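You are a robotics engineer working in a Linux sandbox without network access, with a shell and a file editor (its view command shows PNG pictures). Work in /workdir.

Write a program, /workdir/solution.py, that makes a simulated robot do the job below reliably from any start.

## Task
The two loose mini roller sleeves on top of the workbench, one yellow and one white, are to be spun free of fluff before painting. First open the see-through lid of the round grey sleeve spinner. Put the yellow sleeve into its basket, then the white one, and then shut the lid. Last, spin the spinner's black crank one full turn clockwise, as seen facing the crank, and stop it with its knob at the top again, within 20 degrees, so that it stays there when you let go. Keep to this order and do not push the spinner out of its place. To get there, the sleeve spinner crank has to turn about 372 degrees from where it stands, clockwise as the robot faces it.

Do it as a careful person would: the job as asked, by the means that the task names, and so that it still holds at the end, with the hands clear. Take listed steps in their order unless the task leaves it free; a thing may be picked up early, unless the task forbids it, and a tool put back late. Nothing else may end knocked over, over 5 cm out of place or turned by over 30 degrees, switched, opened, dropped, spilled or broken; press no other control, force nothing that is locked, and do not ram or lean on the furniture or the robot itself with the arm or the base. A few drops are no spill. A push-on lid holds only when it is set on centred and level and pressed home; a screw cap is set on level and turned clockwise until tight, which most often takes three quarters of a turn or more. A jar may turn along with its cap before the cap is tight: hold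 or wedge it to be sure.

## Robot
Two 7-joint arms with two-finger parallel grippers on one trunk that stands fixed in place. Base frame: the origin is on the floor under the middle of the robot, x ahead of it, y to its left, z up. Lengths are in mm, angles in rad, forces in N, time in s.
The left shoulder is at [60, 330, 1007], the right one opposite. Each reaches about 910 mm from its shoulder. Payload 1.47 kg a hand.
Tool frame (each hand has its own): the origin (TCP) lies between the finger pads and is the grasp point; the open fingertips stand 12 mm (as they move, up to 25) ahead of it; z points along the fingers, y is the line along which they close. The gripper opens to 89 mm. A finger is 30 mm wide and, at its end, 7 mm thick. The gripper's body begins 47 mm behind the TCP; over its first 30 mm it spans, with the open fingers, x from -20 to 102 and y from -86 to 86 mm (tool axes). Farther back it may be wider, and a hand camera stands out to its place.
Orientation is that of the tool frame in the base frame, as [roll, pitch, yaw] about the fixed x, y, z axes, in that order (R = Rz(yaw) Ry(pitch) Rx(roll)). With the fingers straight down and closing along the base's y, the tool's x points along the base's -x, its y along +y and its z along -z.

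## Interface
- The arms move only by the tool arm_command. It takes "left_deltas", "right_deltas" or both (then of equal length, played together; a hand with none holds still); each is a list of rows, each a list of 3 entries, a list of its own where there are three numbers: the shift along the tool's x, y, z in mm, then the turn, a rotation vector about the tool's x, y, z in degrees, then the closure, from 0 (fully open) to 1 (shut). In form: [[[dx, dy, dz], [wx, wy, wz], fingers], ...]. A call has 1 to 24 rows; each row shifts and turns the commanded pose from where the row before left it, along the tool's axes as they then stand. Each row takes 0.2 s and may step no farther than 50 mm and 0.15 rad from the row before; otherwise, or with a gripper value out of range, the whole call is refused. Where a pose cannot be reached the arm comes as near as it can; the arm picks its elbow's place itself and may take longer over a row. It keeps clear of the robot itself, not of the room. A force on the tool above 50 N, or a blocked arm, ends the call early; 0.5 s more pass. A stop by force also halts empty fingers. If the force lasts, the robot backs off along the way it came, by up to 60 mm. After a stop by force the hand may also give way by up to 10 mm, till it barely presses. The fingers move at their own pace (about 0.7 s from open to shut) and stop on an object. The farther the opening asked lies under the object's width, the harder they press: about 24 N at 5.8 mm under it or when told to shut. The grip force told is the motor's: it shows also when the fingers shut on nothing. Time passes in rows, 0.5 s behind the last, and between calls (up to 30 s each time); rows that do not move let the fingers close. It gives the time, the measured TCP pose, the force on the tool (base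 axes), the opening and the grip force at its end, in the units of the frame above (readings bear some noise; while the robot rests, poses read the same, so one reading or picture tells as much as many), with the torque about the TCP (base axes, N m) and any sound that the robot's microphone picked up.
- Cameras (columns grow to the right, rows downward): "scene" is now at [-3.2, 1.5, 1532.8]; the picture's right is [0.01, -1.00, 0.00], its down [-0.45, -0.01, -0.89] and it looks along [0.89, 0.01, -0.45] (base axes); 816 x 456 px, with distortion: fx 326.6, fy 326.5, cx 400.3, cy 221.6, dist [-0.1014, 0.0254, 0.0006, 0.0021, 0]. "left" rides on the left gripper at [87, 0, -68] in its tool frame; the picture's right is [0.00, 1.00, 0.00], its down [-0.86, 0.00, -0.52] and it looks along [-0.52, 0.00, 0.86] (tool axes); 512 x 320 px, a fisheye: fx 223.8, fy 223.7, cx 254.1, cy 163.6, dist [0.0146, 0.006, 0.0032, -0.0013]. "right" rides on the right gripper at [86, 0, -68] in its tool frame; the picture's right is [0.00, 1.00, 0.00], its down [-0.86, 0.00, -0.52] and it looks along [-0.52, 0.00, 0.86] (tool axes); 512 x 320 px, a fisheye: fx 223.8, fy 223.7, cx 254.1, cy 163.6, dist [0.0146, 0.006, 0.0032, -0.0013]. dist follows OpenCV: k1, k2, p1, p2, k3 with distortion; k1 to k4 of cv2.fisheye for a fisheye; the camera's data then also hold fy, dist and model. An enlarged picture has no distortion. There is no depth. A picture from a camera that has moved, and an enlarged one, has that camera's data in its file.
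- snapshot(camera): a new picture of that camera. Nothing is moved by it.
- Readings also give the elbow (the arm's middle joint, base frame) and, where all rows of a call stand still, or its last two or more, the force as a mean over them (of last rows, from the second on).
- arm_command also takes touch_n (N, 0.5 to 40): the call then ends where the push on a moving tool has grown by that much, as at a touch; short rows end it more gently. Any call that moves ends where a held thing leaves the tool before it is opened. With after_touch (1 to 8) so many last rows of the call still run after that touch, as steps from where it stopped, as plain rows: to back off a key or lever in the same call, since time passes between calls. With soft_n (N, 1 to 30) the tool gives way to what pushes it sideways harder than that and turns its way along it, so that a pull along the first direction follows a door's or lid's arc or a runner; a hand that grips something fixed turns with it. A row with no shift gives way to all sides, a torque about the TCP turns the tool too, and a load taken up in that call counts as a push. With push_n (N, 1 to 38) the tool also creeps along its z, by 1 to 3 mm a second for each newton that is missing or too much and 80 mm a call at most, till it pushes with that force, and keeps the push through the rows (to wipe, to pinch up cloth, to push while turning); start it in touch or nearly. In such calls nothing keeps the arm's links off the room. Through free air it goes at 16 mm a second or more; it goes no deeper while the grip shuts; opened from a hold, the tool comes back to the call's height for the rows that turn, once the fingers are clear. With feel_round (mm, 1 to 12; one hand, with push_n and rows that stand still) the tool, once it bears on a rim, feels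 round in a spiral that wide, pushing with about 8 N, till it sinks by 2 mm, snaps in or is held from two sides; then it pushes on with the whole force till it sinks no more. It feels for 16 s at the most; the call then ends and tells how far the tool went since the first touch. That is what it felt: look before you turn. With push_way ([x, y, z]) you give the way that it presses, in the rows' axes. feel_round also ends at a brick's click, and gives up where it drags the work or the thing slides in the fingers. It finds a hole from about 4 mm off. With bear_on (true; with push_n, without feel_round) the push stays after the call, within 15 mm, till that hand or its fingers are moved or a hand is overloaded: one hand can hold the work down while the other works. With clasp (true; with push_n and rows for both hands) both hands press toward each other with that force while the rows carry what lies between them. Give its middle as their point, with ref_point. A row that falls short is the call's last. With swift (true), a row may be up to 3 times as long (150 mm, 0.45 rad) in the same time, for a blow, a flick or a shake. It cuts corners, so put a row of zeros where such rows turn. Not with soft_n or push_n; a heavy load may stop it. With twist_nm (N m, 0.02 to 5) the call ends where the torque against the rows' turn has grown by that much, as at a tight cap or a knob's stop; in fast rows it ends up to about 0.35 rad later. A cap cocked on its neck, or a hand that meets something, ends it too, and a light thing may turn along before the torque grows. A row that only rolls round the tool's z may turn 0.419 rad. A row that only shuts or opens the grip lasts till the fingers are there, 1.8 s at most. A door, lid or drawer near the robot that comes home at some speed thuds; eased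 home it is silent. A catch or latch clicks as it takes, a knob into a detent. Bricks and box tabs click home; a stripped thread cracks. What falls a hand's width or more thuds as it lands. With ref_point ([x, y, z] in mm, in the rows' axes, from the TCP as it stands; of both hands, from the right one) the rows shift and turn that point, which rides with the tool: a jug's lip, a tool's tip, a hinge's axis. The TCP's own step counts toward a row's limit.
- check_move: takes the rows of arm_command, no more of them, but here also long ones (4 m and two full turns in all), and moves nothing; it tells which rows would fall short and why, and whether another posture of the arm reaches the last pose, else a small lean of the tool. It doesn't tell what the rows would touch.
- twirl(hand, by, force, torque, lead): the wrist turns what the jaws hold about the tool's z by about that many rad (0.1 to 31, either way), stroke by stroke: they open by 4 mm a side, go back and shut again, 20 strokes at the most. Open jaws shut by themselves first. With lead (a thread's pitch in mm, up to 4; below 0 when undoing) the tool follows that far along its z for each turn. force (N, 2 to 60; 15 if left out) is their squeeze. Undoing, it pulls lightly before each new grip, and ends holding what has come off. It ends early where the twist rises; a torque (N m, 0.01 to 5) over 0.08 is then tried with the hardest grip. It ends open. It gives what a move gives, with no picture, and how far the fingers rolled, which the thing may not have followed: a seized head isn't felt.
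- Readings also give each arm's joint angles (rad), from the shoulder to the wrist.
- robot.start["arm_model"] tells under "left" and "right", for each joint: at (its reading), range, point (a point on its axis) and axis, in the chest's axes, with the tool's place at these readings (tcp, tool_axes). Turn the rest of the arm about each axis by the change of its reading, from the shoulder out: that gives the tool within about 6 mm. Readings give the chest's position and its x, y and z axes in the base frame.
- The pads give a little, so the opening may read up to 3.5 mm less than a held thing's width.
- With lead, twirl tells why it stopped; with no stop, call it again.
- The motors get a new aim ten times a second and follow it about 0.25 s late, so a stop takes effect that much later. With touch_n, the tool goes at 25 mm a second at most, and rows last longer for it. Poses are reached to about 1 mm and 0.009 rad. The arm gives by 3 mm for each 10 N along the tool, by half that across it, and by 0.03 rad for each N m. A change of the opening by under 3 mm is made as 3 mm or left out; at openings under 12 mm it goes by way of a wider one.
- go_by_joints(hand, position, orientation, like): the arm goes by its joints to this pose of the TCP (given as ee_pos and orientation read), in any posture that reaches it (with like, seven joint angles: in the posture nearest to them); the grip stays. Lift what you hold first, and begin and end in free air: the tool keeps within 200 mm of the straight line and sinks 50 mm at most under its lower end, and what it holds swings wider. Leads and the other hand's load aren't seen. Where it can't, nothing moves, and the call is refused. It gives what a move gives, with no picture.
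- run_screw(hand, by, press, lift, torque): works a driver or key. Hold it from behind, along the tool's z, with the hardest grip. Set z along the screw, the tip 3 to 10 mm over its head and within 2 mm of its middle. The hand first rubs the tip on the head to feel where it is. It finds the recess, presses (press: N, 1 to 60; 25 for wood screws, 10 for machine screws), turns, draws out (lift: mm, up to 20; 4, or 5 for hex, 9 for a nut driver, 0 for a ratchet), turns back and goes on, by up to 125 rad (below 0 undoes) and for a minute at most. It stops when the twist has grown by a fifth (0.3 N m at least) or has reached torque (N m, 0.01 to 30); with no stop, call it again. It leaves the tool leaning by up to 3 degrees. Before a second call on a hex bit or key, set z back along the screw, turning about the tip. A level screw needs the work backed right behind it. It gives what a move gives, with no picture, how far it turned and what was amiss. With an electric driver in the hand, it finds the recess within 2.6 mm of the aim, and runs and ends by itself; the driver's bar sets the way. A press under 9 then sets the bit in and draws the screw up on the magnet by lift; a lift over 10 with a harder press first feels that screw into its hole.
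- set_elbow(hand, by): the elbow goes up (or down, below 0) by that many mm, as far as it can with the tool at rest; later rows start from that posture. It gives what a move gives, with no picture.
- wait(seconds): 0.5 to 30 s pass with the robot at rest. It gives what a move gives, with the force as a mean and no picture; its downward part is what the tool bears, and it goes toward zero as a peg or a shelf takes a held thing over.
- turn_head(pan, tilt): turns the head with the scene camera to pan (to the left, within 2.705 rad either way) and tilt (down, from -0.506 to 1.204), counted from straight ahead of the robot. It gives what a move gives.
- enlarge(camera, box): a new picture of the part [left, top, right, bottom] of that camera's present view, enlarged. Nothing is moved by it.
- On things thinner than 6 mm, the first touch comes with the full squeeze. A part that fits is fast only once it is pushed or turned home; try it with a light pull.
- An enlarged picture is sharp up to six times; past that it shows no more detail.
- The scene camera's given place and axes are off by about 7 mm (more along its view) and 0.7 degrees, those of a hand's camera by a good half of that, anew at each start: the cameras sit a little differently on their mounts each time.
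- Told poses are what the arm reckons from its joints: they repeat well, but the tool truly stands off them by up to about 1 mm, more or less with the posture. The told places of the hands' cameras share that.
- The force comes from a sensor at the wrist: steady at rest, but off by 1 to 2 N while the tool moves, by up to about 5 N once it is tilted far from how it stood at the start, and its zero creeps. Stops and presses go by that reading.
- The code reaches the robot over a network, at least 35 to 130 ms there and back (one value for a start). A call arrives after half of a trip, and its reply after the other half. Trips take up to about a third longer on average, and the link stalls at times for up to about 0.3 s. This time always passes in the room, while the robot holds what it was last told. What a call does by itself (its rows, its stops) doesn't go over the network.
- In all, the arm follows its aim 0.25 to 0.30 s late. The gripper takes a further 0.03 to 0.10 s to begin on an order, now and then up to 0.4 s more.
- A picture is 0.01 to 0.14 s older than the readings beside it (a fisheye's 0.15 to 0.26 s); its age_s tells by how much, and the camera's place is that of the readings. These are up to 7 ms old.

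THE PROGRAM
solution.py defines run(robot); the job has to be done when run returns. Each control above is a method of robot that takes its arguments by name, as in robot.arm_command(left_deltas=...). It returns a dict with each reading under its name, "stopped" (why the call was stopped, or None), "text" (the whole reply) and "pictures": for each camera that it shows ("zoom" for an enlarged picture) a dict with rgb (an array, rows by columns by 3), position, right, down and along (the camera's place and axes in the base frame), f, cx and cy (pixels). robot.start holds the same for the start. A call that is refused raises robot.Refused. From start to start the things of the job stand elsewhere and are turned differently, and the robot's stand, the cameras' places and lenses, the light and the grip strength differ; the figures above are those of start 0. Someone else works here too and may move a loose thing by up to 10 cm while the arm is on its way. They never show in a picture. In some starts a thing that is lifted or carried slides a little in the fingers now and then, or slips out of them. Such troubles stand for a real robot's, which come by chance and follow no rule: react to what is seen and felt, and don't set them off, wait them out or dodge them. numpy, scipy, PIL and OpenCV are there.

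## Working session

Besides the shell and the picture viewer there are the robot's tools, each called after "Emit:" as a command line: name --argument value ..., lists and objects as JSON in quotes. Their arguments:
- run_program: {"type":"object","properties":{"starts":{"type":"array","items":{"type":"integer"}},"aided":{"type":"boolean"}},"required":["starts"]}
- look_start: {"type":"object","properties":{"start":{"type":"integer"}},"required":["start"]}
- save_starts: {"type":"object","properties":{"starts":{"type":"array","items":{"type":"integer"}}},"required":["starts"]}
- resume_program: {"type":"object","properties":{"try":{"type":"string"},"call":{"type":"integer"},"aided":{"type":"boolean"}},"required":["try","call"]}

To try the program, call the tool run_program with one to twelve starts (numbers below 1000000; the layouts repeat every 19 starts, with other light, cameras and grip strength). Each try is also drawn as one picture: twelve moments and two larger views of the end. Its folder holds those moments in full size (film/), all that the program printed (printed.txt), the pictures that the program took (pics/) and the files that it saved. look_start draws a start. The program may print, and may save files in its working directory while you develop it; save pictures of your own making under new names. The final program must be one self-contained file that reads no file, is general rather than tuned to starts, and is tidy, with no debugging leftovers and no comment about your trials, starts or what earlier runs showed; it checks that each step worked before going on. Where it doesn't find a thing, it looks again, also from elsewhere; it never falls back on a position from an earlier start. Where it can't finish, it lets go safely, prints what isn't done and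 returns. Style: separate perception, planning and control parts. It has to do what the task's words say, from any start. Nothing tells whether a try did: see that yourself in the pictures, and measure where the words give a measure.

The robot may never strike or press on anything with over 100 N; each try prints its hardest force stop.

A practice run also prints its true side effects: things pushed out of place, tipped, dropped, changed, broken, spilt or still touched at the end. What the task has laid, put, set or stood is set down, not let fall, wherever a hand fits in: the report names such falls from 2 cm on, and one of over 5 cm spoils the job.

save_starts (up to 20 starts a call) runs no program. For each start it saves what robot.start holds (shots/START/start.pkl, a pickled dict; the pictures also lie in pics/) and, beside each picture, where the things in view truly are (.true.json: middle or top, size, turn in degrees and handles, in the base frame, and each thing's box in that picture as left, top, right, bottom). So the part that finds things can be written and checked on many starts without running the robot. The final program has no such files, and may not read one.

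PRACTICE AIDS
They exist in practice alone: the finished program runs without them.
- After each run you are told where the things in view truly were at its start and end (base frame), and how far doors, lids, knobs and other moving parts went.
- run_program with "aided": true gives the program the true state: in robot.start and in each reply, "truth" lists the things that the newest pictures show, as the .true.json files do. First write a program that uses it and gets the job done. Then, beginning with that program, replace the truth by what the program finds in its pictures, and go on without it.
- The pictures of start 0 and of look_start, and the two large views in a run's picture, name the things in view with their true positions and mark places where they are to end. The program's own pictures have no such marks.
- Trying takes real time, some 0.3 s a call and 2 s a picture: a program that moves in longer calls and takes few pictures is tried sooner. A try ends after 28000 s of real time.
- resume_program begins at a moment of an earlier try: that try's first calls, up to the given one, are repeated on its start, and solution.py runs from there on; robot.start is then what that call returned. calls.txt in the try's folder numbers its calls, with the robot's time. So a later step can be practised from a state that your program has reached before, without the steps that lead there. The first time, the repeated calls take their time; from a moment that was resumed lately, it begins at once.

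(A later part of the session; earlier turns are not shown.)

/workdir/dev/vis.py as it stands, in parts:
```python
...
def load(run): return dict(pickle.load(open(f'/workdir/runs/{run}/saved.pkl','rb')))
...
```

```bash
cd /workdir && ls -la . src dev runs && cat src/00_common.py
```

```text
.:
total 40
drwxr-xr-x  8 agent agent 4096 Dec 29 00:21 .
drwxr-xr-x 22 root  root  4096 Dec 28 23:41 ..
drwxr-xr-x  2 agent agent 4096 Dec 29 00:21 dev
drwxr-xr-x  2 agent agent 4096 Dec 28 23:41 pics
drwxr-xr-x 11 agent agent 4096 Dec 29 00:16 runs
drwxr-xr-x 21 agent agent 4096 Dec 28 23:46 shots
-rw-r--r--  1 agent agent 6757 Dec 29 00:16 solution.py
drwxr-xr-x  2 agent agent 4096 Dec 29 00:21 src
drwxr-xr-x  3 agent agent 4096 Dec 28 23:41 start0

dev:
total 28
drwxr-xr-x 2 agent agent 4096 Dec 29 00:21 .
drwxr-xr-x 8 agent agent 4096 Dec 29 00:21 ..
-rw-r--r-- 1 agent agent 2733 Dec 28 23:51 base.py
-rw-r--r-- 1 agent agent 1233 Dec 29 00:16 e1.py
-rw-r--r-- 1 agent agent 2791 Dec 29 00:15 kin.py
-rw-r--r-- 1 agent agent 1427 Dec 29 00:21 offline.py
-rw-r--r-- 1 agent agent 2402 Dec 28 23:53 vis.py

runs:
total 44
drwxr-xr-x 11 agent agent 4096 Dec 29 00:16 .
drwxr-xr-x  8 agent agent 4096 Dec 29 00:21 ..
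drwxr-xr-x  3 agent agent 4096 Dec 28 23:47 002_start18
drwxr-xr-x  4 agent agent 4096 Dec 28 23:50 003_start0
drwxr-xr-x  4 agent agent 4096 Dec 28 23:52 004_start0
drwxr-xr-x  4 agent agent 4096 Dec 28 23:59 005_start0
drwxr-xr-x  4 agent agent 4096 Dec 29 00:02 006_start0
drwxr-xr-x  4 agent agent 4096 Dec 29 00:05 007_start0
drwxr-xr-x  4 agent agent 4096 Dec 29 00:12 008_start0
drwxr-xr-x  4 agent agent 4096 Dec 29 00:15 009_start0
drwxr-xr-x  4 agent agent 4096 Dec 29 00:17 010_start0

src:
total 44
drwxr-xr-x 2 agent agent  4096 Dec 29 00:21 .
drwxr-xr-x 8 agent agent  4096 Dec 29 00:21 ..
-rw-r--r-- 1 agent agent  4124 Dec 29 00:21 00_common.py
-rw-r--r-- 1 agent agent 27184 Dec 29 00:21 30_plan.py
"""Loads two roller sleeves into a hand-cranked spinner, shuts it and turns its crank once.

Parts: shapes of the things, perception, planning, control, and the job that ties them together.
Lengths are in mm and angles in rad; places are in the robot's base frame unless said otherwise.
"""
from collections import namedtuple
from dataclasses import dataclass, replace
from itertools import product
from math import ceil, cos, pi, radians, sin

import cv2
import numpy as np
from scipy.optimize import least_squares
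from scipy.spatial.transform import Rotation

SIDES = ("left", "right")
COLOURS = ("yellow", "white")
X, Y, Z = np.eye(3)


class Trouble(Exception):
    """A step did not work."""


def unit(v):
    v = np.asarray(v, float)
    return v / np.maximum(np.linalg.norm(v, axis=-1, keepdims=True), 1e-9)


def turn(axis, angle):
    return Rotation.from_rotvec(np.asarray(axis, float) * angle).as_matrix()


def turn_between(a, b):
    """The rotation vector, in the axes a, that takes them to the axes b."""
    return Rotation.from_matrix(a.T @ b).as_rotvec()


def axes_from(z, x):
    """Axes with the given z and with their x as near to the given one as can be."""
    z = unit(z)
    x = unit(x - z * (z @ x))
    return np.column_stack([x, np.cross(z, x), z])


def level(heading):
    """Horizontal unit vectors of the given headings."""
    heading = np.asarray(heading, float)
    return np.stack([np.cos(heading), np.sin(heading), 0 * heading], -1)


def heading_of(v):
    return float(np.arctan2(v[1], v[0]))


def wrap(angle):
    return (angle + pi) % (2 * pi) - pi


# ======================================================================================================
# Shapes of the things
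# ======================================================================================================
# The spinner's own frame lies on the bench under the basket's axis. Seen facing the crank, its x points
# away and its y to the left. The crank's angle counts clockwise from the top.

USUAL_BENCH_HEIGHT = 880.0
BASE_LOW, BASE_HIGH = np.array([-130.0, -130.0, 8.0]), np.array([130.0, 140.0, 70.0])
DRUM_RADIUS, DRUM_INSIDE, DRUM_TOP = 117.0, 112.0, 228.0
BAND_RADIUS, BAND_LOW, BAND_HIGH = 122.0, 210.0, 224.0
BASKET_INSIDE, BASKET_TOP, BASKET_FLOOR = 89.0, 210.0, 97.0
RIB_INSIDE, RIB_TOP = 68.0, 190.0
HINGE = np.array([0.0, -130.0, 235.0])
HINGE_LOW, HINGE_HIGH = np.array([-40.0, -140.0, 190.0]), np.array([40.0, -120.0, 230.0])
LID_RADIUS, LID_TOP, LID_OPEN = 121.0, 236.0, radians(97)
TAB_LOW, TAB_HIGH = np.array([-25.0, 110.0, 229.0]), np.array([25.0, 150.0, 241.0])
CRANK_AXIS, CRANK_RADIUS = np.array([0.0, 20.0, 75.0]), 55.0
KNOB_ROOT, KNOB_END, KNOB_RADIUS = -150.0, -201.0, 11.0
SLEEVE_RADIUS, SLEEVE_HALF = 18.0, 50.0

FULL_OPENING = 88.8
FINGER_HALF_WIDTH = 15.0
CAMERA_PLACE, CAMERA_PITCH = np.array([87.0, 0.0, -68.0]), radians(31.2)


def fingertip_reach(opening):
    """How far the fingertips stand ahead of the TCP at an opening."""
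    return np.interp(opening, [20, 36, 50, 60, 70, 80, 89], [24.5, 24.0, 22.5, 20.5, 18.2, 15.2, 12.0])


def knob_place(crank, x):
    """The point of the knob's axis at the given x, in the spinner's frame."""
    return CRANK_AXIS + np.array([x, -CRANK_RADIUS * sin(crank), CRANK_RADIUS * cos(crank)])


def swing_with_lid(points, lid):
    """Points of the shut lid, in the spinner's frame, once it has opened by an angle."""
    return (points - HINGE) @ turn(X, lid).T + HINGE


@dataclass(frozen=True)
class Spinner:
    origin: np.ndarray
    yaw: float
    crank: float = 0.0
    lid: float = 0.0

    @property
    def axes(self):
        return turn(Z, self.yaw)

    @property
    def bench(self):
        return self.origin[2]

    def to_base(self, points):
        return np.asarray(points, float) @ self.axes.T + self.origin

    def to_own(self, points):
        return (points - self.origin) @ self.axes


@dataclass(frozen=True)
class Sleeve:
    centre: np.ndarray
    axis: np.ndarray

    @property
    def upright(self):
        return abs(self.axis[2]) > 0.9


Waypoint = namedtuple("Waypoint", "place axes opening")
```

```bash
cd /workdir && cat src/30_plan.py
```

```text
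# ======================================================================================================
# Planning: room to move in
# ======================================================================================================

def build_hand_balls():
    """Balls that cover a hand: x, y, z, radius, and the share by which each follows its finger."""
    balls = []
    for side in (-1, 1):
        finger = [(x, 3.5, -3.5, 3.5) for x in (-11.5, 0, 11.5)]
        finger += [(x, 5.5, z, 5.5) for x in (-10, 0, 10) for z in (-15, -26, -37)]
        finger += [(x, y, z, 9) for x in (-5, 5) for y, z in ((12, -47), (24, -58))]
        balls += [(x, side * y, z, r, side, 1) for x, y, z, r in finger]
        balls += [(0, side * 43, -72, 9, side * 0.75, 1), (0, side * 52, -72, 9, side * 0.2, 0)]
    body = [(x, y, -55, 8) for x in (-14, 14) for y in (-38, -19, 0, 19, 38)]
    body += [(x, y, -70, 14) for x in (-10, 10) for y in (-34, -11, 11, 34)]
    body += [(0, y, -95, 28) for y in (-20, 0, 20)] + [(0, y, -125, 34) for y in (-10, 10)]
    body += [(0, 0, z, 40) for z in (-160, -200, -240, -280)] + [(0, 42, -162, 10)]
    body += [(-50, y, z, 8) for y in (-10, 10) for z in (-87, -100, -113)]
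    body += [(89, 0, -82, 21), (65, 0, -102, 9), (45, 0, -116, 9)]
    return np.array(balls + [(*ball, 0, 0) for ball in body], float)


HAND_BALLS = build_hand_balls()


def hand_balls(opening):
    """Centres, in the tool frame, of the hand's balls at one opening or at several."""
    opening = np.asarray(opening, float)[..., None]
    x, y, z, _, sideways, forward = HAND_BALLS.T
    return np.stack([x + 0 * opening, y + sideways * opening / 2, z + forward * fingertip_reach(opening)], -1)


def sleeve_balls(sleeve):
    """Centres and radii of balls that cover a sleeve."""
    across = axes_from(sleeve.axis, X if abs(sleeve.axis[0]) < 0.9 else Y)
    rim = level(np.arange(8) * pi / 4) @ across.T * (SLEEVE_RADIUS - 3)
    rims = np.concatenate([rim + sleeve.axis * end * (SLEEVE_HALF - 3) for end in (-1, 1)])
    core = np.linspace(-32, 32, 6)[:, None] * sleeve.axis
    return sleeve.centre + np.concatenate([rims, core]), np.r_[[3.5] * len(rims), [SLEEVE_RADIUS] * len(core)]


def slab_distance(*excesses):
    """Distance to a body, from how far a point lies beyond each of its pairs of faces."""
    return np.sqrt(sum(np.maximum(e, 0) ** 2 for e in excesses)) + np.minimum(np.maximum.reduce(excesses), 0)


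def box_distance(points, low, high):
    return slab_distance(*np.moveaxis(np.maximum(low - points, points - high), -1, 0))


def rod_distance(points, centre, axis, radius, half):
    offset = points - centre
    along = offset @ axis
    across = np.sqrt(np.maximum(np.einsum("...k,...k", offset, offset) - along ** 2, 0))
    return slab_distance(across - radius, np.abs(along) - half)


@dataclass(frozen=True)
class Room:
    """What a hand has to keep clear of. The part that it works on is left out."""
    spinner: Spinner
    sleeves: tuple = ()
    with_lid: bool = True
    with_knob: bool = True
    headroom: float = 0.0

    def distance(self, points):
        own = self.spinner.to_own(points)
        radius, height = np.hypot(own[..., 0], own[..., 1]), own[..., 2]
        outside = radius - BAND_RADIUS - 1
        gaps = [height - self.headroom, box_distance(own, BASE_LOW, BASE_HIGH),
                box_distance(own, HINGE_LOW, HINGE_HIGH), slab_distance(outside, height - BASKET_FLOOR),
                rod_distance(own, CRANK_AXIS + X * (KNOB_ROOT + 10), X, CRANK_RADIUS + 10, 10)]
        for inside, top in ((DRUM_INSIDE, DRUM_TOP), (BASKET_INSIDE, BASKET_TOP), (RIB_INSIDE, RIB_TOP)):
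            gaps.append(slab_distance(np.maximum(inside - radius, outside), height - top))
        if self.with_lid:
            shut = swing_with_lid(own, -self.spinner.lid)
            gaps += [rod_distance(shut, Z * (LID_TOP - 4), Z, LID_RADIUS, 4), box_distance(shut, TAB_LOW, TAB_HIGH)]
        if self.with_knob:
            middle = knob_place(self.spinner.crank, (KNOB_ROOT + KNOB_END) / 2)
            gaps.append(rod_distance(own, middle, X, KNOB_RADIUS, (KNOB_ROOT - KNOB_END) / 2))
        gaps += [rod_distance(points, s.centre, s.axis, SLEEVE_RADIUS, SLEEVE_HALF) for s in self.sleeves]
        return np.minimum.reduce(gaps)

    def gap(self, places, axes, centres, radii):
        """Least distance of balls that ride on the tool, for each pose of the tool."""
        points = places[..., None, :] + centres @ np.swapaxes(axes, -1, -2)
        return (self.distance(points) - radii).min(-1)

    def hand_gap(self, path):
        places, axes, openings = (np.array(part) for part in zip(*path))
        return self.gap(places, axes, hand_balls(openings), HAND_BALLS[:, 3]).min()

    def load_gap(self, path, load):
        """Least distance of a held sleeve, which is given in the tool frame."""
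        places, axes, _ = (np.array(part) for part in zip(*path))
        return self.gap(places, axes, *sleeve_balls(load)).min()


# ======================================================================================================
# Planning: postures of an arm
# ======================================================================================================

LONGEST_STRETCH = 641.0
WRIST_BEHIND_TCP, WRIST_OFFSET = 247.0, 76.0
SHOULDER_COLUMN_RADIUS, NECK_RADIUS, NECK_TOP = 70.0, 70.0, 1620.0


class Chain:
    """An arm's kinematics, for many sets of joint angles at once."""

    def __init__(self, start, side):
        model = start["arm_model"][side]
        self.chest, chest_axes = np.array(start["chest position"], float), np.array(start["chest axes"], float)
        self.home = np.array(model["at"], float)
        self.low, self.high = np.array(model["range"], float).T
        self.points = np.array(model["point"]) @ chest_axes + self.chest
        self.pivots = unit(np.array(model["axis"]) @ chest_axes)
        self.tcp = np.array(model["tcp"]) @ chest_axes + self.chest
        tool = np.array(model["tool_axes"]) @ chest_axes
        self.tool = axes_from(tool[2], tool[0])
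        self.crosses = np.cross(np.eye(3), self.pivots[:, None])
        self.shoulder = self.points[1]
        self.ball_links, self.ball_points, self.ball_radii = self.build_balls()

    def build_balls(self):
        """Balls that cover the links; the elbow's comes first and the wrist's second."""
        shoulder, upper, elbow, wrist = self.points[1:5]
        forearm = self.pivots[4] * (self.pivots[4] @ (elbow - wrist))
        balls = [(2, elbow, 95), (4, wrist, 55), (2, (shoulder + upper) / 2, 75), (2, upper, 75)]
        balls += [(3, wrist + share * forearm, 62) for share in (0.4, 0.6, 0.8, 1.0)]
        balls += [(4, wrist + share * forearm + side * self.pivots[5], 48)
                  for share in (0, 0.2) for side in (-45, 45)]
        return (np.array(part) for part in zip(*balls))

    def links(self, joints):
        """Rotation and shift of each link from where it lies at the home posture."""
        angles = np.reshape(joints, (-1, 7)) - self.home
        rotation, shift, rotations, shifts = np.eye(3), 0.0, [], []
        for angle, cross, point in zip(angles.T[..., None, None], self.crosses, self.points):
            turned = rotation @ (np.eye(3) + np.sin(angle) * cross + (1 - np.cos(angle)) * (cross @ cross))
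            shift, rotation = shift + (rotation - turned) @ point, turned
            rotations.append(rotation)
            shifts.append(shift)
        return np.stack(rotations, 1), np.stack(shifts, 1)

    def pose(self, joints):
        rotations, shifts = self.links(joints)
        return rotations[:, 6] @ self.tcp + shifts[:, 6], rotations[:, 6] @ self.tool

    def balls(self, joints):
        rotations, shifts = self.links(joints)
        return np.einsum("nkab,kb->nka", rotations[:, self.ball_links], self.ball_points) + shifts[:, self.ball_links]

    def pose_and_jacobian(self, joints):
        """The Jacobian comes transposed, with shifts in units of 300 mm."""
        rotations, shifts = self.links(joints)
        place = rotations[:, 6] @ self.tcp + shifts[:, 6]
        pivots = np.einsum("njab,jb->nja", rotations, self.pivots)
        points = np.einsum("njab,jb->nja", rotations, self.points) + shifts
        jacobian = np.concatenate([np.cross(pivots, place[:, None] - points) / 300, pivots], 2)
        return place, rotations[:, 6] @ self.tool, jacobian

    def solve(self, places, axes, joints, steps, shy=0.0):
        """Joint angles near the given ones that reach the poses, and which do. Shy ones leave their limits."""
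        middle, half = (self.low + self.high) / 2, (self.high - self.low) / 2
        for step in range(steps + 1):
            place, tool, jacobian = self.pose_and_jacobian(joints)
            error = np.concatenate([(places - place) / 300,
                                    Rotation.from_matrix(axes @ np.swapaxes(tool, 1, 2)).as_rotvec()], 1)
            if step == steps:
                return joints, np.linalg.norm(error, axis=1) < 0.004
            drift = -shy * (step < steps - 5) * ((joints - middle) / half) ** 5
            wanted = error - np.einsum("nja,nj->na", jacobian, drift)
            damped = np.swapaxes(jacobian, 1, 2) @ jacobian + 5e-4 * np.eye(6)
            change = drift + (jacobian @ np.linalg.solve(damped, wanted[..., None]))[..., 0]
            change /= np.maximum(1, np.abs(change).max(1, keepdims=True) / 0.5)
            joints = np.clip(joints + change, self.low, self.high)

    def stretch(self, path):
        """The least length from shoulder to wrist that the farthest waypoint calls for."""
        places, axes, _ = (np.array(part) for part in zip(*path))
        offset = places - WRIST_BEHIND_TCP * axes[:, :, 2] - self.shoulder
        along = np.einsum("nk,nk->n", offset, axes[:, :, 2])
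        across = np.sqrt(np.maximum((offset ** 2).sum(1) - along ** 2, 0))
        return np.hypot(along, across - WRIST_OFFSET).max()

    def parked(self):
        """The home posture, swung out to the arm's own side, where it is out of the scene camera's view."""
        outward = np.sign(self.shoulder[1] - self.chest[1]) * np.sign(self.pivots[0, 2])
        return self.home + np.eye(7)[0] * outward * pi / 2


Plan = namedtuple("Plan", "cost side path joints detail")
Option = namedtuple("Option", "cost path detail", defaults=(None,))


class Planner:
    """Chooses an arm and a posture for a path of the tool, and finds a way there. The other arm is parked."""

    def __init__(self, start):
        self.chains = {side: Chain(start, side) for side in SIDES}
        self.random = np.random.default_rng(0)

    def body_gap(self, side, joints):
        """Least distance of an arm's forearm and hand from the rest of the robot."""
        chain, other = self.chains[side], self.chains[SIDES[1 - SIDES.index(side)]]
        place, axes = chain.pose(joints)
        coarse_hand = np.array([[0, 0, -20], [0, 0, -90], [0, 0, -170], [0, 0, -260], [89, 0, -82]])
        outer = chain.ball_links >= 3
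        hand = place[:, None] + coarse_hand @ np.swapaxes(axes, 1, 2)
        points = np.concatenate([chain.balls(joints)[:, outer], hand], 1)
        radii = np.r_[chain.ball_radii[outer], 55, 55, 45, 45, 25]
        gaps = [rod_distance(points, c.shoulder * [1, 1, 0], Z, SHOULDER_COLUMN_RADIUS, c.shoulder[2] + 70)
                for c in (chain, other)]
        gaps.append(rod_distance(points, chain.chest * [1, 1, 0], Z, NECK_RADIUS, NECK_TOP))
        gaps += [np.linalg.norm(points - centre, axis=-1) - radius
                 for centre, radius in zip(other.balls(other.parked())[0], other.ball_radii)]
        return (np.minimum.reduce(gaps) - radii).min(1)

    def posture_cost(self, side, joints, room):
        """Grows near joint limits, obstacles and singular postures and with a low elbow; infinite where unfit."""
        chain = self.chains[side]
        balls = chain.balls(joints)
        margin = np.minimum(joints - chain.low, chain.high - joints).min(1)
        gap = np.minimum((room.distance(balls) - chain.ball_radii).min(1), self.body_gap(side, joints))
        stretch = np.linalg.norm(balls[:, 1] - chain.shoulder, axis=1)
        elbow = balls[:, 0, 2] - chain.shoulder[2]
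        agility = np.linalg.svd(chain.pose_and_jacobian(joints)[2], compute_uv=False)[:, -1]
        cost = (3 * np.maximum(0.45 - margin, 0) + np.maximum(50 - gap, 0) / 50 + np.maximum(130 - elbow, 0) / 150
                + np.maximum(stretch - 615, 0) / 40 + 4 * np.maximum(0.2 - agility, 0))
        return np.where((margin > 0.1) & (gap > 5) & (stretch < LONGEST_STRETCH + 2), cost, np.inf)

    def choose(self, side, options, room, now, keep_posture=False, batch=16, batches=4):
        """The cheapest plan among options with paths of equal length, or None."""
        chain = self.chains[side]
        options = sorted((o for o in options if chain.stretch(o.path) < LONGEST_STRETCH), key=lambda o: o.cost)
        best = None
        for first in range(0, min(len(options), batch * batches), batch):
            if best and best.cost < options[first].cost + 0.6:
                break
            plan = self.choose_among(side, options[first:first + batch], room, now, keep_posture)
            if plan and (best is None or plan.cost < best.cost):
                best = plan
        return best

    def choose_among(self, side, options, room, now, keep_posture):
        chain = self.chains[side]
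        seeds = 1 if keep_posture else 40
        owner = np.repeat(np.arange(len(options)), seeds)
        places = np.array([[w.place for w in o.path] for o in options])
        axes = np.array([[w.axes for w in o.path] for o in options])
        joints = self.random.uniform([0, -1.2, -1.2, 0.8, -2.6, -1.2, -2.8], [0, 0.8, 1.2, 2.4, 2.6, 2.2, 2.8],
                                     (len(owner), 7))
        bearing = np.array([heading_of(p - chain.shoulder) for p in places[:, 0]])
        joints[:, 0] = bearing[owner] * chain.pivots[0, 2] + self.random.normal(0, 0.7, len(owner))
        joints[::seeds] = now
        joints, reached = chain.solve(places[owner, 0], axes[owner, 0], joints, 45, 0 if keep_posture else 0.2)
        tracks, worst = joints[:, None], np.zeros(len(owner))
        for index in range(places.shape[1]):
            if index:
                joints, reached = chain.solve(places[owner, index], axes[owner, index], tracks[:, -1], 8)
                reached &= np.abs(joints - tracks[:, -1]).max(1) < 1.0
                tracks = np.concatenate([tracks, joints[:, None]], 1)
            worst = np.maximum(worst, self.posture_cost(side, joints, room))
            fit = reached & np.isfinite(worst)
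            if not fit.any():
                return None
            owner, tracks, worst = owner[fit], tracks[fit], worst[fit]
        cost = (np.array([o.cost for o in options])[owner] + worst + 0.04 * np.abs(tracks[:, 0] - now).sum(1)
                + 0.03 * np.abs(np.diff(tracks[..., :6], axis=1)).sum((1, 2)))
        best = int(np.argmin(cost))
        option = options[owner[best]]
        return Plan(cost[best], side, option.path, tracks[best], option.detail)

    def free_gap(self, side, joints, room, opening, load):
        """Least distance of arm, hand and load from the room and the robot, for each posture."""
        chain = self.chains[side]
        place, axes = chain.pose(joints)
        gaps = [(room.distance(chain.balls(joints)) - chain.ball_radii).min(1), self.body_gap(side, joints) + 15,
                room.gap(place, axes, hand_balls(opening), HAND_BALLS[:, 3])]
        if load is not None:
            gaps.append(room.gap(place, axes, *sleeve_balls(load)))
        return np.minimum.reduce(gaps)

    def route(self, side, now, goal, room, opening, load=None):
        """Postures to pass on straight lines in joint space, high over the bench, ending with the goal."""
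        chain = self.chains[side]
        high_room = replace(room, headroom=130.0)
        ends = np.array([now, goal])
        needs = [np.minimum(self.free_gap(side, ends, r, opening, load) - 6, 35) for r in (room, high_room)]

        def is_free(a, b, leaving, arriving):
            shares = np.linspace(0, 1, int(np.abs(b - a).max() / 0.05) + 3)
            joints = a + shares[:, None] * (b - a)
            for r, (need_now, need_goal) in zip((room, high_room), needs):
                need = np.minimum(need_now + 45 * np.abs(joints - now).max(1) if leaving else 35,
                                  need_goal + 45 * np.abs(joints - goal).max(1) if arriving else 35)
                if (self.free_gap(side, joints, r, opening, load) < np.minimum(need, 35)).any():
                    return False
            return True

        if is_free(now, goal, True, True):
            return [goal]
        spread = self.random.uniform(0.1, 0.7, (600, 1)) * self.random.normal(0, 1, (600, 7))
        vias = np.clip(now + self.random.uniform(0, 1, (600, 1)) * (goal - now) + spread,
                       chain.low + 0.2, chain.high - 0.2)
        vias = vias[self.free_gap(side, vias, high_room, opening, load) > 45]
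        vias = vias[np.argsort(np.linalg.norm(vias - now, axis=1) + np.linalg.norm(vias - goal, axis=1))][:150]
        exits, entries = [], []
        for via in vias:
            leaves, arrives = is_free(now, via, True, False), is_free(via, goal, False, True)
            if leaves and arrives:
                return [via, goal]
            exits += [via] * leaves
            entries += [via] * arrives
        for first, second in product(exits[:12], entries[:12]):
            if is_free(first, second, False, False):
                return [first, second, goal]
        raise Trouble(f"no free way was found for the {side} arm")


# ======================================================================================================
# Planning: paths of the tool
# ======================================================================================================

def at_fingertips(tips, axes, opening):
    """The waypoint that puts the middle between the fingertips at a point."""
    return Waypoint(tips - axes[:, 2] * fingertip_reach(opening), axes, opening)


def backed_off(waypoint, distance, opening=None):
    return Waypoint(waypoint.place - waypoint.axes[:, 2] * distance, waypoint.axes, opening or waypoint.opening)


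def between(a, b, share):
    return Waypoint(a.place + share * (b.place - a.place), a.axes @ turn(turn_between(a.axes, b.axes), share),
                    a.opening + share * (b.opening - a.opening))


def look_options(room, target, distance, headings, elevations):
    """Poses from which a hand camera sees a target above its fingers. Earlier angles are preferred."""
    options = []
    for (i, heading), (j, elevation), roll in product(enumerate(headings), enumerate(elevations), (0, -0.5, 0.5)):
        along = level(heading) * cos(elevation) - Z * sin(elevation)
        camera = axes_from(along, level(heading) + Z) @ turn(Z, roll)
        axes = camera @ turn(Y, CAMERA_PITCH)
        path = [Waypoint(target - along * distance - axes @ CAMERA_PLACE, axes, FULL_OPENING)]
        if room.hand_gap(path) > 45:
            options.append(Option(0.12 * i + 0.15 * j + 0.3 * abs(roll), path))
    return options


TAB_FORK, TAB_CLEAR = 20.0, 46.0


def lid_waypoint(spinner, slant, lid, opening=TAB_FORK):
    """The tab lies loosely between the pads; the fingers point along the hinge, slanted toward the drum."""
    axes = axes_from([cos(slant), -sin(slant), 0], Y + X * sin(slant))
    tips = np.array([6 * cos(slant), BAND_RADIUS + 6 + FINGER_HALF_WIDTH * cos(slant), HINGE[2]])
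    return at_fingertips(spinner.to_base(swing_with_lid(tips, lid)), spinner.axes @ turn(X, lid) @ axes, opening)


def lid_path(spinner, slant, goal, count=11):
    """Stand-off, the arc from the lid's angle to the goal, and a stand-off again."""
    arc = [lid_waypoint(spinner, slant, lid) for lid in np.linspace(spinner.lid, goal, count)]
    return [backed_off(arc[0], 90, TAB_CLEAR), *arc, backed_off(arc[-1], 90, TAB_CLEAR)]


def lid_options(room, goal):
    options = []
    for slant in np.radians([8, 0, 16, 25, 35, 45, 60, 75]):
        path = lid_path(room.spinner, slant, goal)
        if replace(room, with_lid=False).hand_gap(path) > 2:
            options.append(Option(abs(slant - radians(8)), path, slant))
    return options


KNOB_PLAY, KNOB_CLEAR, KNOB_INSERTION = 3.0, 22.0, 32.0
KNOB_SKIN = np.array([[x, KNOB_RADIUS * cos(a), KNOB_RADIUS * sin(a)]
                      for x in np.arange(KNOB_END, KNOB_ROOT, 1.5) for a in np.arange(24) * pi / 12])
Fork = namedtuple("Fork", "dip swerve lag")


def crank_waypoint(spinner, fork, crank, play=KNOB_PLAY):
    """The knob lies loosely between the pads.

    The knob is fixed to the crank, so it would roll out of a firm grip. The hand rolls along with the crank
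    instead, within the fork's lag, so that a pad always faces the knob's way; near the bench it stays level.
    """
    from_bottom = crank - pi
    roll = from_bottom - fork.lag * np.tanh(from_bottom / fork.lag)
    axes = axes_from(level(fork.swerve) * cos(fork.dip) - Z * sin(fork.dip), Z) @ turn(Z, roll)
    tips = knob_place(crank, KNOB_END + KNOB_INSERTION)
    skin = (KNOB_SKIN + knob_place(crank, 0) - tips) @ axes
    held = skin[skin[:, 2] < 0, :2]
    low, high = held.min(0), held.max(0)
    tips = tips + axes[:, :2] @ (low + high) / 2
    opening = high[1] - low[1] + 2 * play
    lowest = tips[2] - FINGER_HALF_WIDTH * abs(axes[2, 0]) - (opening / 2 + 7) * abs(axes[2, 1])
    if lowest < 6:
        tips = tips + axes[:, 0] * (6 - lowest) / axes[2, 0]
    return at_fingertips(spinner.to_base(tips), spinner.axes @ axes, opening)


def crank_path(spinner, fork, begin, end):
    """Stand-off, a stroke of the crank, and a stand-off again."""
    count = ceil(abs(end - begin) / radians(19)) + 1
    arc = [crank_waypoint(spinner, fork, crank) for crank in np.linspace(begin, end, max(count, 2))]
    first, last = (backed_off(w, 85, w.opening + KNOB_CLEAR) for w in (arc[0], arc[-1]))
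    return [first, *arc, last]


def crank_options(room, begin, end):
    options = []
    for dip, swerve, lag in product((26, 31, 36), (0, -10, 10, -20, 20, -28, 28), (30, 42)):
        fork = Fork(*np.radians([dip, swerve, lag]))
        slant = np.arccos(cos(fork.dip) * cos(fork.swerve))
        if slant < radians(41):
            path = crank_path(room.spinner, fork, begin, end)
            if replace(room, with_knob=False).hand_gap(path) > 3:
                options.append(Option(3 * (slant - radians(26)) + fork.lag - radians(30), path, fork))
    return options


SLEEVE_WIDTH, SLEEVE_CLEAR, SLEEVE_RELEASE = 2 * SLEEVE_RADIUS, 70.0, 47.0
GRIP_DEPTH, GRIP_PAST_AXIS = 30.0, 6.0
GRIP_TILTS = np.radians([10, 20, 25, 30, 35, 40, 45, 50])


def held_sleeve(tilt):
    """A sleeve in the tool frame, held at one end and at an angle to the fingers; its axis points to that end."""
    axis, ahead = X * sin(tilt) - Z * cos(tilt), X * cos(tilt) + Z * sin(tilt)
    tips = Z * fingertip_reach(SLEEVE_WIDTH)
    return Sleeve(tips - ahead * GRIP_PAST_AXIS - axis * (SLEEVE_HALF - GRIP_DEPTH), axis)


def holding(load, centre, axis, ahead, opening=SLEEVE_WIDTH):
    """The waypoint that gives a held sleeve a centre and an axis, with the hand's camera to the side ahead."""
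    axes = axes_from(axis, ahead) @ axes_from(load.axis, X + Z * 0.5).T
    return Waypoint(centre - axes @ load.centre, axes, opening)


def pick_path(sleeve, tilt, ahead, opening):
    """Stand-off, the grasp, and the lift."""
    grasp = holding(held_sleeve(tilt), sleeve.centre, sleeve.axis, ahead, opening)
    lifted = Waypoint(grasp.place + Z * 60 - unit(grasp.axes[:, 2] * [1, 1, 0]) * 25, grasp.axes, SLEEVE_WIDTH)
    return [backed_off(grasp, 95), backed_off(grasp, 45), grasp, lifted]


def pick_options(room, sleeve, shoulder, tilts):
    """Ways to take a sleeve that is not among the room's; tilts maps each angle of grip to its cost."""
    bearing = heading_of(sleeve.centre - shoulder)
    if sleeve.upright:
        stances = [(sleeve, level(bearing + s), 0.5 * abs(s)) for s in np.radians(np.arange(-90, 91, 15))]
    else:
        stances = [(replace(sleeve, axis=end * sleeve.axis), Z, 0.0) for end in (-1, 1)]
    options = []
    for (stance, ahead, cost), (tilt, tilt_cost), opening in product(stances, tilts.items(), (SLEEVE_CLEAR, 54.0)):
        path = pick_path(stance, tilt, ahead, opening)
        gap = min(room.hand_gap(path), room.load_gap(path[-1:], held_sleeve(tilt)))
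        if gap > 3:
            cost_of_gap = max(25 - gap, 0) / 20 + (SLEEVE_CLEAR - opening) / 50
            options.append(Option(cost + tilt_cost + cost_of_gap, path, (tilt, ahead, opening)))
    return options


Drop = namedtuple("Drop", "spot heading lean swing short")
HOVER = 28.0


def place_path(spinner, load, drop):
    """Over the rim, down to a hover, on the basket's floor, and away with open fingers.

    The sleeve enters swung foot first and short of its spot where the arm would not reach otherwise.
    """
    ahead = level(drop.heading)

    def standing(foot, lean, opening=SLEEVE_WIDTH):
        axis = Z * cos(lean) - ahead * sin(lean)
        centre = foot + axis * SLEEVE_HALF + Z * SLEEVE_RADIUS * abs(sin(lean))
        return holding(load, centre, axis, ahead, opening)

    foot = spinner.origin + drop.spot + Z * BASKET_FLOOR
    over = standing(foot + Z * (DRUM_TOP - BASKET_FLOOR + 35) - ahead * drop.short, drop.lean + drop.swing)
    hover, down = standing(foot + Z * HOVER, drop.lean), standing(foot, drop.lean, SLEEVE_RELEASE)
    return [over, *(between(over, hover, share) for share in (0.25, 0.5, 0.75)), hover, down,
            backed_off(down, 40), backed_off(down, 120)]


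def place_options(room, load, chain, leave_room, random, count=500):
    """Ways to stand a held sleeve in the basket; the first one goes to the far side to leave room."""
    bearing = heading_of(room.spinner.origin - chain.shoulder)
    options = []
    for _ in range(count):
        forward = random.uniform(20, 36) if leave_room else random.uniform(-36, 36)
        sideways = random.normal(0, 5 if leave_room else 12)
        spot = level(bearing) * forward + level(bearing + pi / 2) * sideways
        swerve = random.normal(0, 0.2)
        lean = random.choice([0, 0, radians(random.uniform(-9, 9))])
        drop = Drop(spot, bearing + swerve, lean, radians(random.choice([0, 0, 10, 20, 30])), random.uniform(0, 45))
        if any(np.linalg.norm((s.centre - room.spinner.origin - spot)[:2]) < SLEEVE_WIDTH + 5 and s.upright
               for s in room.sleeves):
            continue
        path = place_path(room.spinner, load, drop)
        stretch = chain.stretch(path)
        if stretch > LONGEST_STRETCH:
            continue
        gap = min(room.hand_gap(path), room.load_gap(path[:5], load))
        if gap > 4:
            cost = (max(16 - gap, 0) / 6 + 4 * abs(lean) + 0.4 * drop.swing + 0.3 * abs(swerve)
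                    + max(stretch - 615, 0) / 80 + leave_room * max(30 - forward, 0) / 15)
            options.append(Option(cost, path, drop))
    return options
```

```bash
cd /workdir && cat dev/offline.py dev/vis.py dev/base.py
```

```text
import sys,time,json,pickle
exec(open('/workdir/src/00_common.py').read()); exec(open('/workdir/src/30_plan.py').read())
np.set_printoptions(precision=2,suppress=True,linewidth=170)
def truth(s):
    T=json.load(open(f'/workdir/shots/{s}/pics/000_scene.true.json'))['things']
    c=[t for t in T if t['name'].endswith('crank')][0]; yaw=heading_of(c['axis'])
    o=np.array(c['pivot'])-turn(Z,yaw)@[-130,20,75]
    return Spinner(o,yaw,radians(-12)),[Sleeve(np.array(t['centre']),Z) for t in T if t['name'].endswith('sleeve')]
if __name__=='__main__':
  for s in map(int,sys.argv[1:]):
    st=pickle.load(open(f'/workdir/shots/{s}/start.pkl','rb')); P=Planner(st); sp,sl=truth(s); room=Room(sp,tuple(sl)); print('==',s,sp.origin)
    for side in SIDES:
        ch=P.chains[side]; now=ch.parked()
        t=time.time(); p=P.choose(side,lid_options(room,LID_OPEN),replace(room,with_lid=False),now)
        print(side,'lid',p and (round(p.cost,2),np.degrees(p.detail).round(),p.joints[0],p.joints[-1]),round(time.time()-t,1))
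        if p: t=time.time(); print('   route',len(P.route(side,now,p.joints[0],room,89)),round(time.time()-t,1))
        for b,e in ((-12,360),(-12,180),(180,360)):
            t=time.time(); p=P.choose(side,crank_options(Room(sp),radians(b),radians(e)),Room(sp),now)
            print(side,'crank',b,e,p and (round(p.cost,2),np.degrees(p.detail).round(),p.joints[0],p.joints[-1]),round(time.time()-t,1))
import pickle, numpy as np, cv2
def load(run): return dict(pickle.load(open(f'/workdir/runs/{run}/saved.pkl','rb')))
def pic(o): return list(o['pictures'].values())[0]
def montage(ims,cols,path,size=None):
    if size: ims=[cv2.resize(i,size,interpolation=cv2.INTER_AREA) for i in ims]
    h=max(i.shape[0] for i in ims); w=max(i.shape[1] for i in ims)
    rows=-(-len(ims)//cols); M=np.zeros((rows*h,cols*w,3),np.uint8)
    for k,i in enumerate(ims):
        if i.ndim==2: i=np.dstack([i]*3)
        M[k//cols*h:k//cols*h+i.shape[0],k%cols*w:k%cols*w+i.shape[1]]=i
    cv2.imwrite(path,M[...,::-1])
def project(c,P):
    P=np.asarray(P,float); d=P-np.asarray(c['position']); x=d@np.asarray(c['right']); y=d@np.asarray(c['down']); z=d@np.asarray(c['along'])
    m=c.get('model'); k=c.get('dist')
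    if m=='fisheye':
        r=np.hypot(x,y)+1e-9; t=np.arctan2(r,z); s=t*(1+k[0]*t**2+k[1]*t**4+k[2]*t**6+k[3]*t**8)/r; u,v=x*s,y*s
    else:
        u,v=x/z,y/z
        if m=='radial':
            r2=u*u+v*v; s=1+k[0]*r2+k[1]*r2**2+k[4]*r2**3
            u,v=u*s+2*k[2]*u*v+k[3]*(r2+2*u*u), v*s+k[2]*(r2+2*v*v)+2*k[3]*u*v
    return np.stack([c['cx']+c['f']*u,c['cy']+c.get('fy',c['f'])*v],-1)
def ray(c,uv):
    d=np.asarray(c['along'])+np.asarray(c['right'])*(uv[0]-c['cx'])/c['f']+np.asarray(c['down'])*(uv[1]-c['cy'])/c['f']; return d/np.linalg.norm(d)
def tri(obs):
    A=np.zeros((3,3)); b=np.zeros(3)
    for c,uv in obs:
        d=ray(c,uv); M=np.eye(3)-np.outer(d,d); A+=M; b+=M@np.asarray(c['position'])
    P=np.linalg.solve(A,b); return P.round(1),[np.round(project(c,P)-uv,1).tolist() for c,uv in obs]
def onz(c,uv,z):
    d=ray(c,uv); p=np.asarray(c['position']); return (p+d*(z-p[2])/d[2]).round(1)
def circ(r,z,c=(0,0),n=90):
    a=np.linspace(0,2*np.pi,n); return np.stack([c[0]+r*np.cos(a),c[1]+r*np.sin(a),z+0*a],1)
def box(x,y,z):
    L=[]
    for zz in z: L.append(np.array([[x[0],y[0],zz],[x[1],y[0],zz],[x[1],y[1],zz],[x[0],y[1],zz],[x[0],y[0],zz]]))
    for xx in x:
        for yy in y: L.append(np.array([[xx,yy,z[0]],[xx,yy,z[1]]]))
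    return L
def draw(c,lines,scale=1,col=(255,0,0),im=None):
    if im is None: im=cv2.resize(c['rgb'],None,fx=scale,fy=scale,interpolation=cv2.INTER_CUBIC)
    for l in lines:
        uv=(project(c,l)+0.5)*scale-0.5
        if np.abs(uv).max()<1e4: cv2.polylines(im,[np.round(uv*16).astype(np.int32)],False,col,1,cv2.LINE_AA,4)
    return im
import math, pickle
import numpy as np, cv2
from scipy.spatial.transform import Rotation as Rot
def rpy(o): return Rot.from_euler('xyz', o).as_matrix()
def unit(v):
    v=np.asarray(v,float); return v/np.linalg.norm(v)
def frame(z,x):
    z=unit(z); x=np.asarray(x,float); x=unit(x-z*(x@z)); return np.column_stack([x,np.cross(z,x),z])
class H:
    def __init__(s,robot,side):
        s.r=robot; s.side=side; s.last=robot.start; s.c=1-robot.start[side+'_grip_width']/89 if robot.start[side+'_grip_width']<88 else 0.0; s.sync(robot.start)
    def meas(s,o=None):
        o=o or s.last
        return np.array(o[s.side+'_ee_pos'],float), rpy(o[s.side+'_orientation'])
    def sync(s,o): s.last=o; s.p,s.R=s.meas(o)
    def rows(s,poses,step=40,turn=0.12,c=None):
        rows=[]; p,R=s.p,s.R
        if c is not None: s.c=c
        for P,Q in poses:
            w=Rot.from_matrix(R.T@Q).as_rotvec()
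            n=max(1,int(math.ceil(max(np.linalg.norm(P-p)/step,np.linalg.norm(w)/turn))))
            d=(P-p)/n; dR=Rot.from_rotvec(w/n).as_matrix()
            for i in range(n):
                rows.append([list(map(float,R.T@d)),list(map(float,np.degrees(w/n))),float(s.c)]); R=R@dR
            p,R=np.array(P,float),Q
        return rows,p,R
    def go(s,poses,step=40,turn=0.12,c=None,**kw):
        rows,p,R=s.rows(poses,step,turn,c)
        for i in range(0,len(rows),24):
            o=s.r.arm_command(**{s.side+'_deltas':rows[i:i+24]},**kw); s.last=o
            if o['stopped']:
                print('STOP',o['stopped']); s.sync(o); return o
        s.p,s.R=p,R
        return o
    def grip(s,c,n=1):
        s.c=c; o=s.r.arm_command(**{s.side+'_deltas':[[[0,0,0],[0,0,0],c]]*n}); s.last=o; return o
    def joints(s,p,R,like=None):
        kw={} if like is None else {'like':list(map(float,like))}
        o=s.r.go_by_joints(hand=s.side,position=list(map(float,p)),orientation=list(map(float,Rot.from_matrix(R).as_euler('xyz'))),**kw)
        s.last=o; s.p,s.R=np.array(p,float),R; return o
    def rep(s,tag=''):
        o=s.last; p,R=s.meas()
        print(tag,'t',o['t'],'err',np.round(p-s.p,1),np.round(np.degrees(Rot.from_matrix(R@s.R.T).as_rotvec()),1),'F',o[s.side+'_contact_force'],'T',o[s.side+'_ft_torque'],'w',o[s.side+'_grip_width'],'q',np.round(o[s.side+'_joint angles'],2))
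SAVED=[]
def keep(o,name):
    SAVED.append((name,{k:v for k,v in o.items()})); pickle.dump(SAVED,open('saved.pkl','wb'))
CAMP=np.array([87,0,-68.]); CAMA=unit([-0.518,0,0.855])
def look(eye,target,up=(0,0,1)):
    a=unit(np.asarray(target,float)-eye); u=np.asarray(up,float); u=unit(u-a*(u@a))
    # camera up = (0.855,0,0.518) in tool
    x=-0.518*a+0.855*u; z=0.855*a+0.518*u
    R=frame(z,x); return np.asarray(eye,float)-R@CAMP,R
```

View /workdir/start0/pics/000_scene.png

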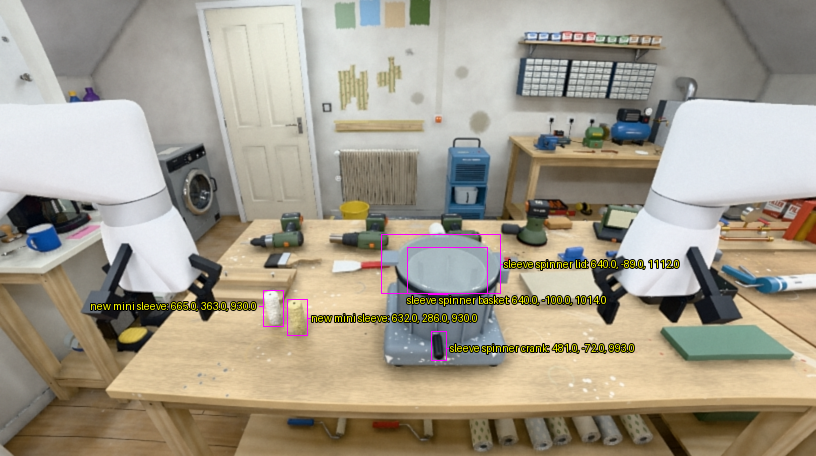

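```bash
cd /workdir && python3 -c "
import cv2,numpy as np
ims=[cv2.imread(f'shots/{s}/pics/000_scene.png') for s in (13,18,14,12)]
cv2.imwrite('/tmp/m.png',np.vstack([np.hstack(ims[:2]),np.hstack(ims[2:])]))
"; cat shots/13/pics/000_scene.true.json | head -120; python3 -c "
import pickle,numpy as np
st=pickle.load(open('/workdir/shots/13/start.pkl','rb'))
print(st.keys()); print(st['arm_model']['left'])
"
```

```text
{"time_s": 0.0, "things": [{"name": "sleeve spinner lid", "centre": [354.0, -551.0, 1112.0], "handles": [[449.0, -456.0, 1115.0]], "moves": "turns", "axis": [0.71, -0.71, 0.0], "pivot": [255.0, -651.0, 1115.0], "now": -0.0, "shut_open": [0.0, 100.0], "box": [456, 193, 621, 279]}, {"name": "new mini sleeve", "centre": [657.0, -402.0, 930.0], "size": [36.0, 36.0, 100.0], "yaw": 135.0, "tilt": 0, "foot_top_z": [880.0, 980.0], "box": [375, 226, 392, 268]}, {"name": "sleeve spinner basket", "top": [346.0, -559.0, 977.0], "size": [110.0, 110.0], "yaw": 63.0}, {"name": "new mini sleeve", "centre": [385.0, -281.0, 930.0], "size": [36.0, 36.0, 100.0], "yaw": -93.0, "tilt": 0, "foot_top_z": [880.0, 980.0], "box": [386, 325, 409, 375]}, {"name": "sleeve spinner crank", "centre": [254.0, -427.0, 993.0], "handles": [[245.0, -413.0, 1009.0]], "moves": "turns", "axis": [0.71, -0.71, 0.0], "pivot": [269.0, -453.0, 955.0], "now": 168.0, "shut_open": [0.0, 360.0], "box": [508, 323, 526, 361]}, {"name": "sleeve spinner basket", "centre": [346.0, -559.0, 1014.0], "moves": "turns", "axis": [0.0, 0.0, 1.0], "pivot": [346.0, -559.0, 980.0], "now": 1008.0, "shut_open": [0.0, 360.0], "box": [489, 212, 600, 279]}, {"name": "sleeve spinner", "centre": [350.0, -555.0, 994.0], "size": [260.0, 290.0, 228.0], "yaw": 135.0, "tilt": 0, "foot_top_z": [880.0, 1108.0], "box": [442, 198, 634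, 385]}]}dict_keys(['stopped', 'text', 't', 'left_ee_pos', 'left_orientation', 'left_contact_force', 'left_ft_torque', 'left_grip_width', 'left_gripper_force', 'left_joint angles', 'left_elbow', 'right_ee_pos', 'right_orientation', 'right_contact_force', 'right_ft_torque', 'right_grip_width', 'right_gripper_force', 'right_joint angles', 'right_elbow', 'chest position', 'chest axes', 'head pan, tilt', 'pictures', 'arm_model'])
{'at': [1.56294, -0.91281, -0.56845, 1.68686, -0.55763, 2.2033, -2.30383], 'range': [[-3.05433, 3.05433], [-2.02458, 2.05949], [-3.05433, 3.05433], [-0.05236, 3.15905], [-3.05433, 3.05433], [-1.65806, 3.10669], [-3.05433, 3.05433]], 'point': [[60.0, 330.0, 0.0], [60.0, 330.0, 0.0], [58.2, 561.8, 179.2], [86.6, 535.0, 214.2], [275.8, 386.1, 469.8], [275.8, 386.1, 469.8], [326.8, 329.6, 372.8]], 'axis': [[0.0, 0.0, -1.0], [1.0, 0.0079, 0.0], [0.0063, -0.7912, -0.6115], [0.8401, 0.3358, -0.4259], [-0.5395, 0.5993, -0.5915], [0.7428, 0.6695, 0.0009], [-0.0009, -0.0004, 1.0]], 'slides': [False, False, False, False, False, False, False], 'tcp': [326.9, 329.7, 223.0], 'tool_axes': [[-1.0, -0.0005, -0.0009], [-0.0005, 1.0, 0.0004], [0.0009, 0.0004, -1.0]]}
```

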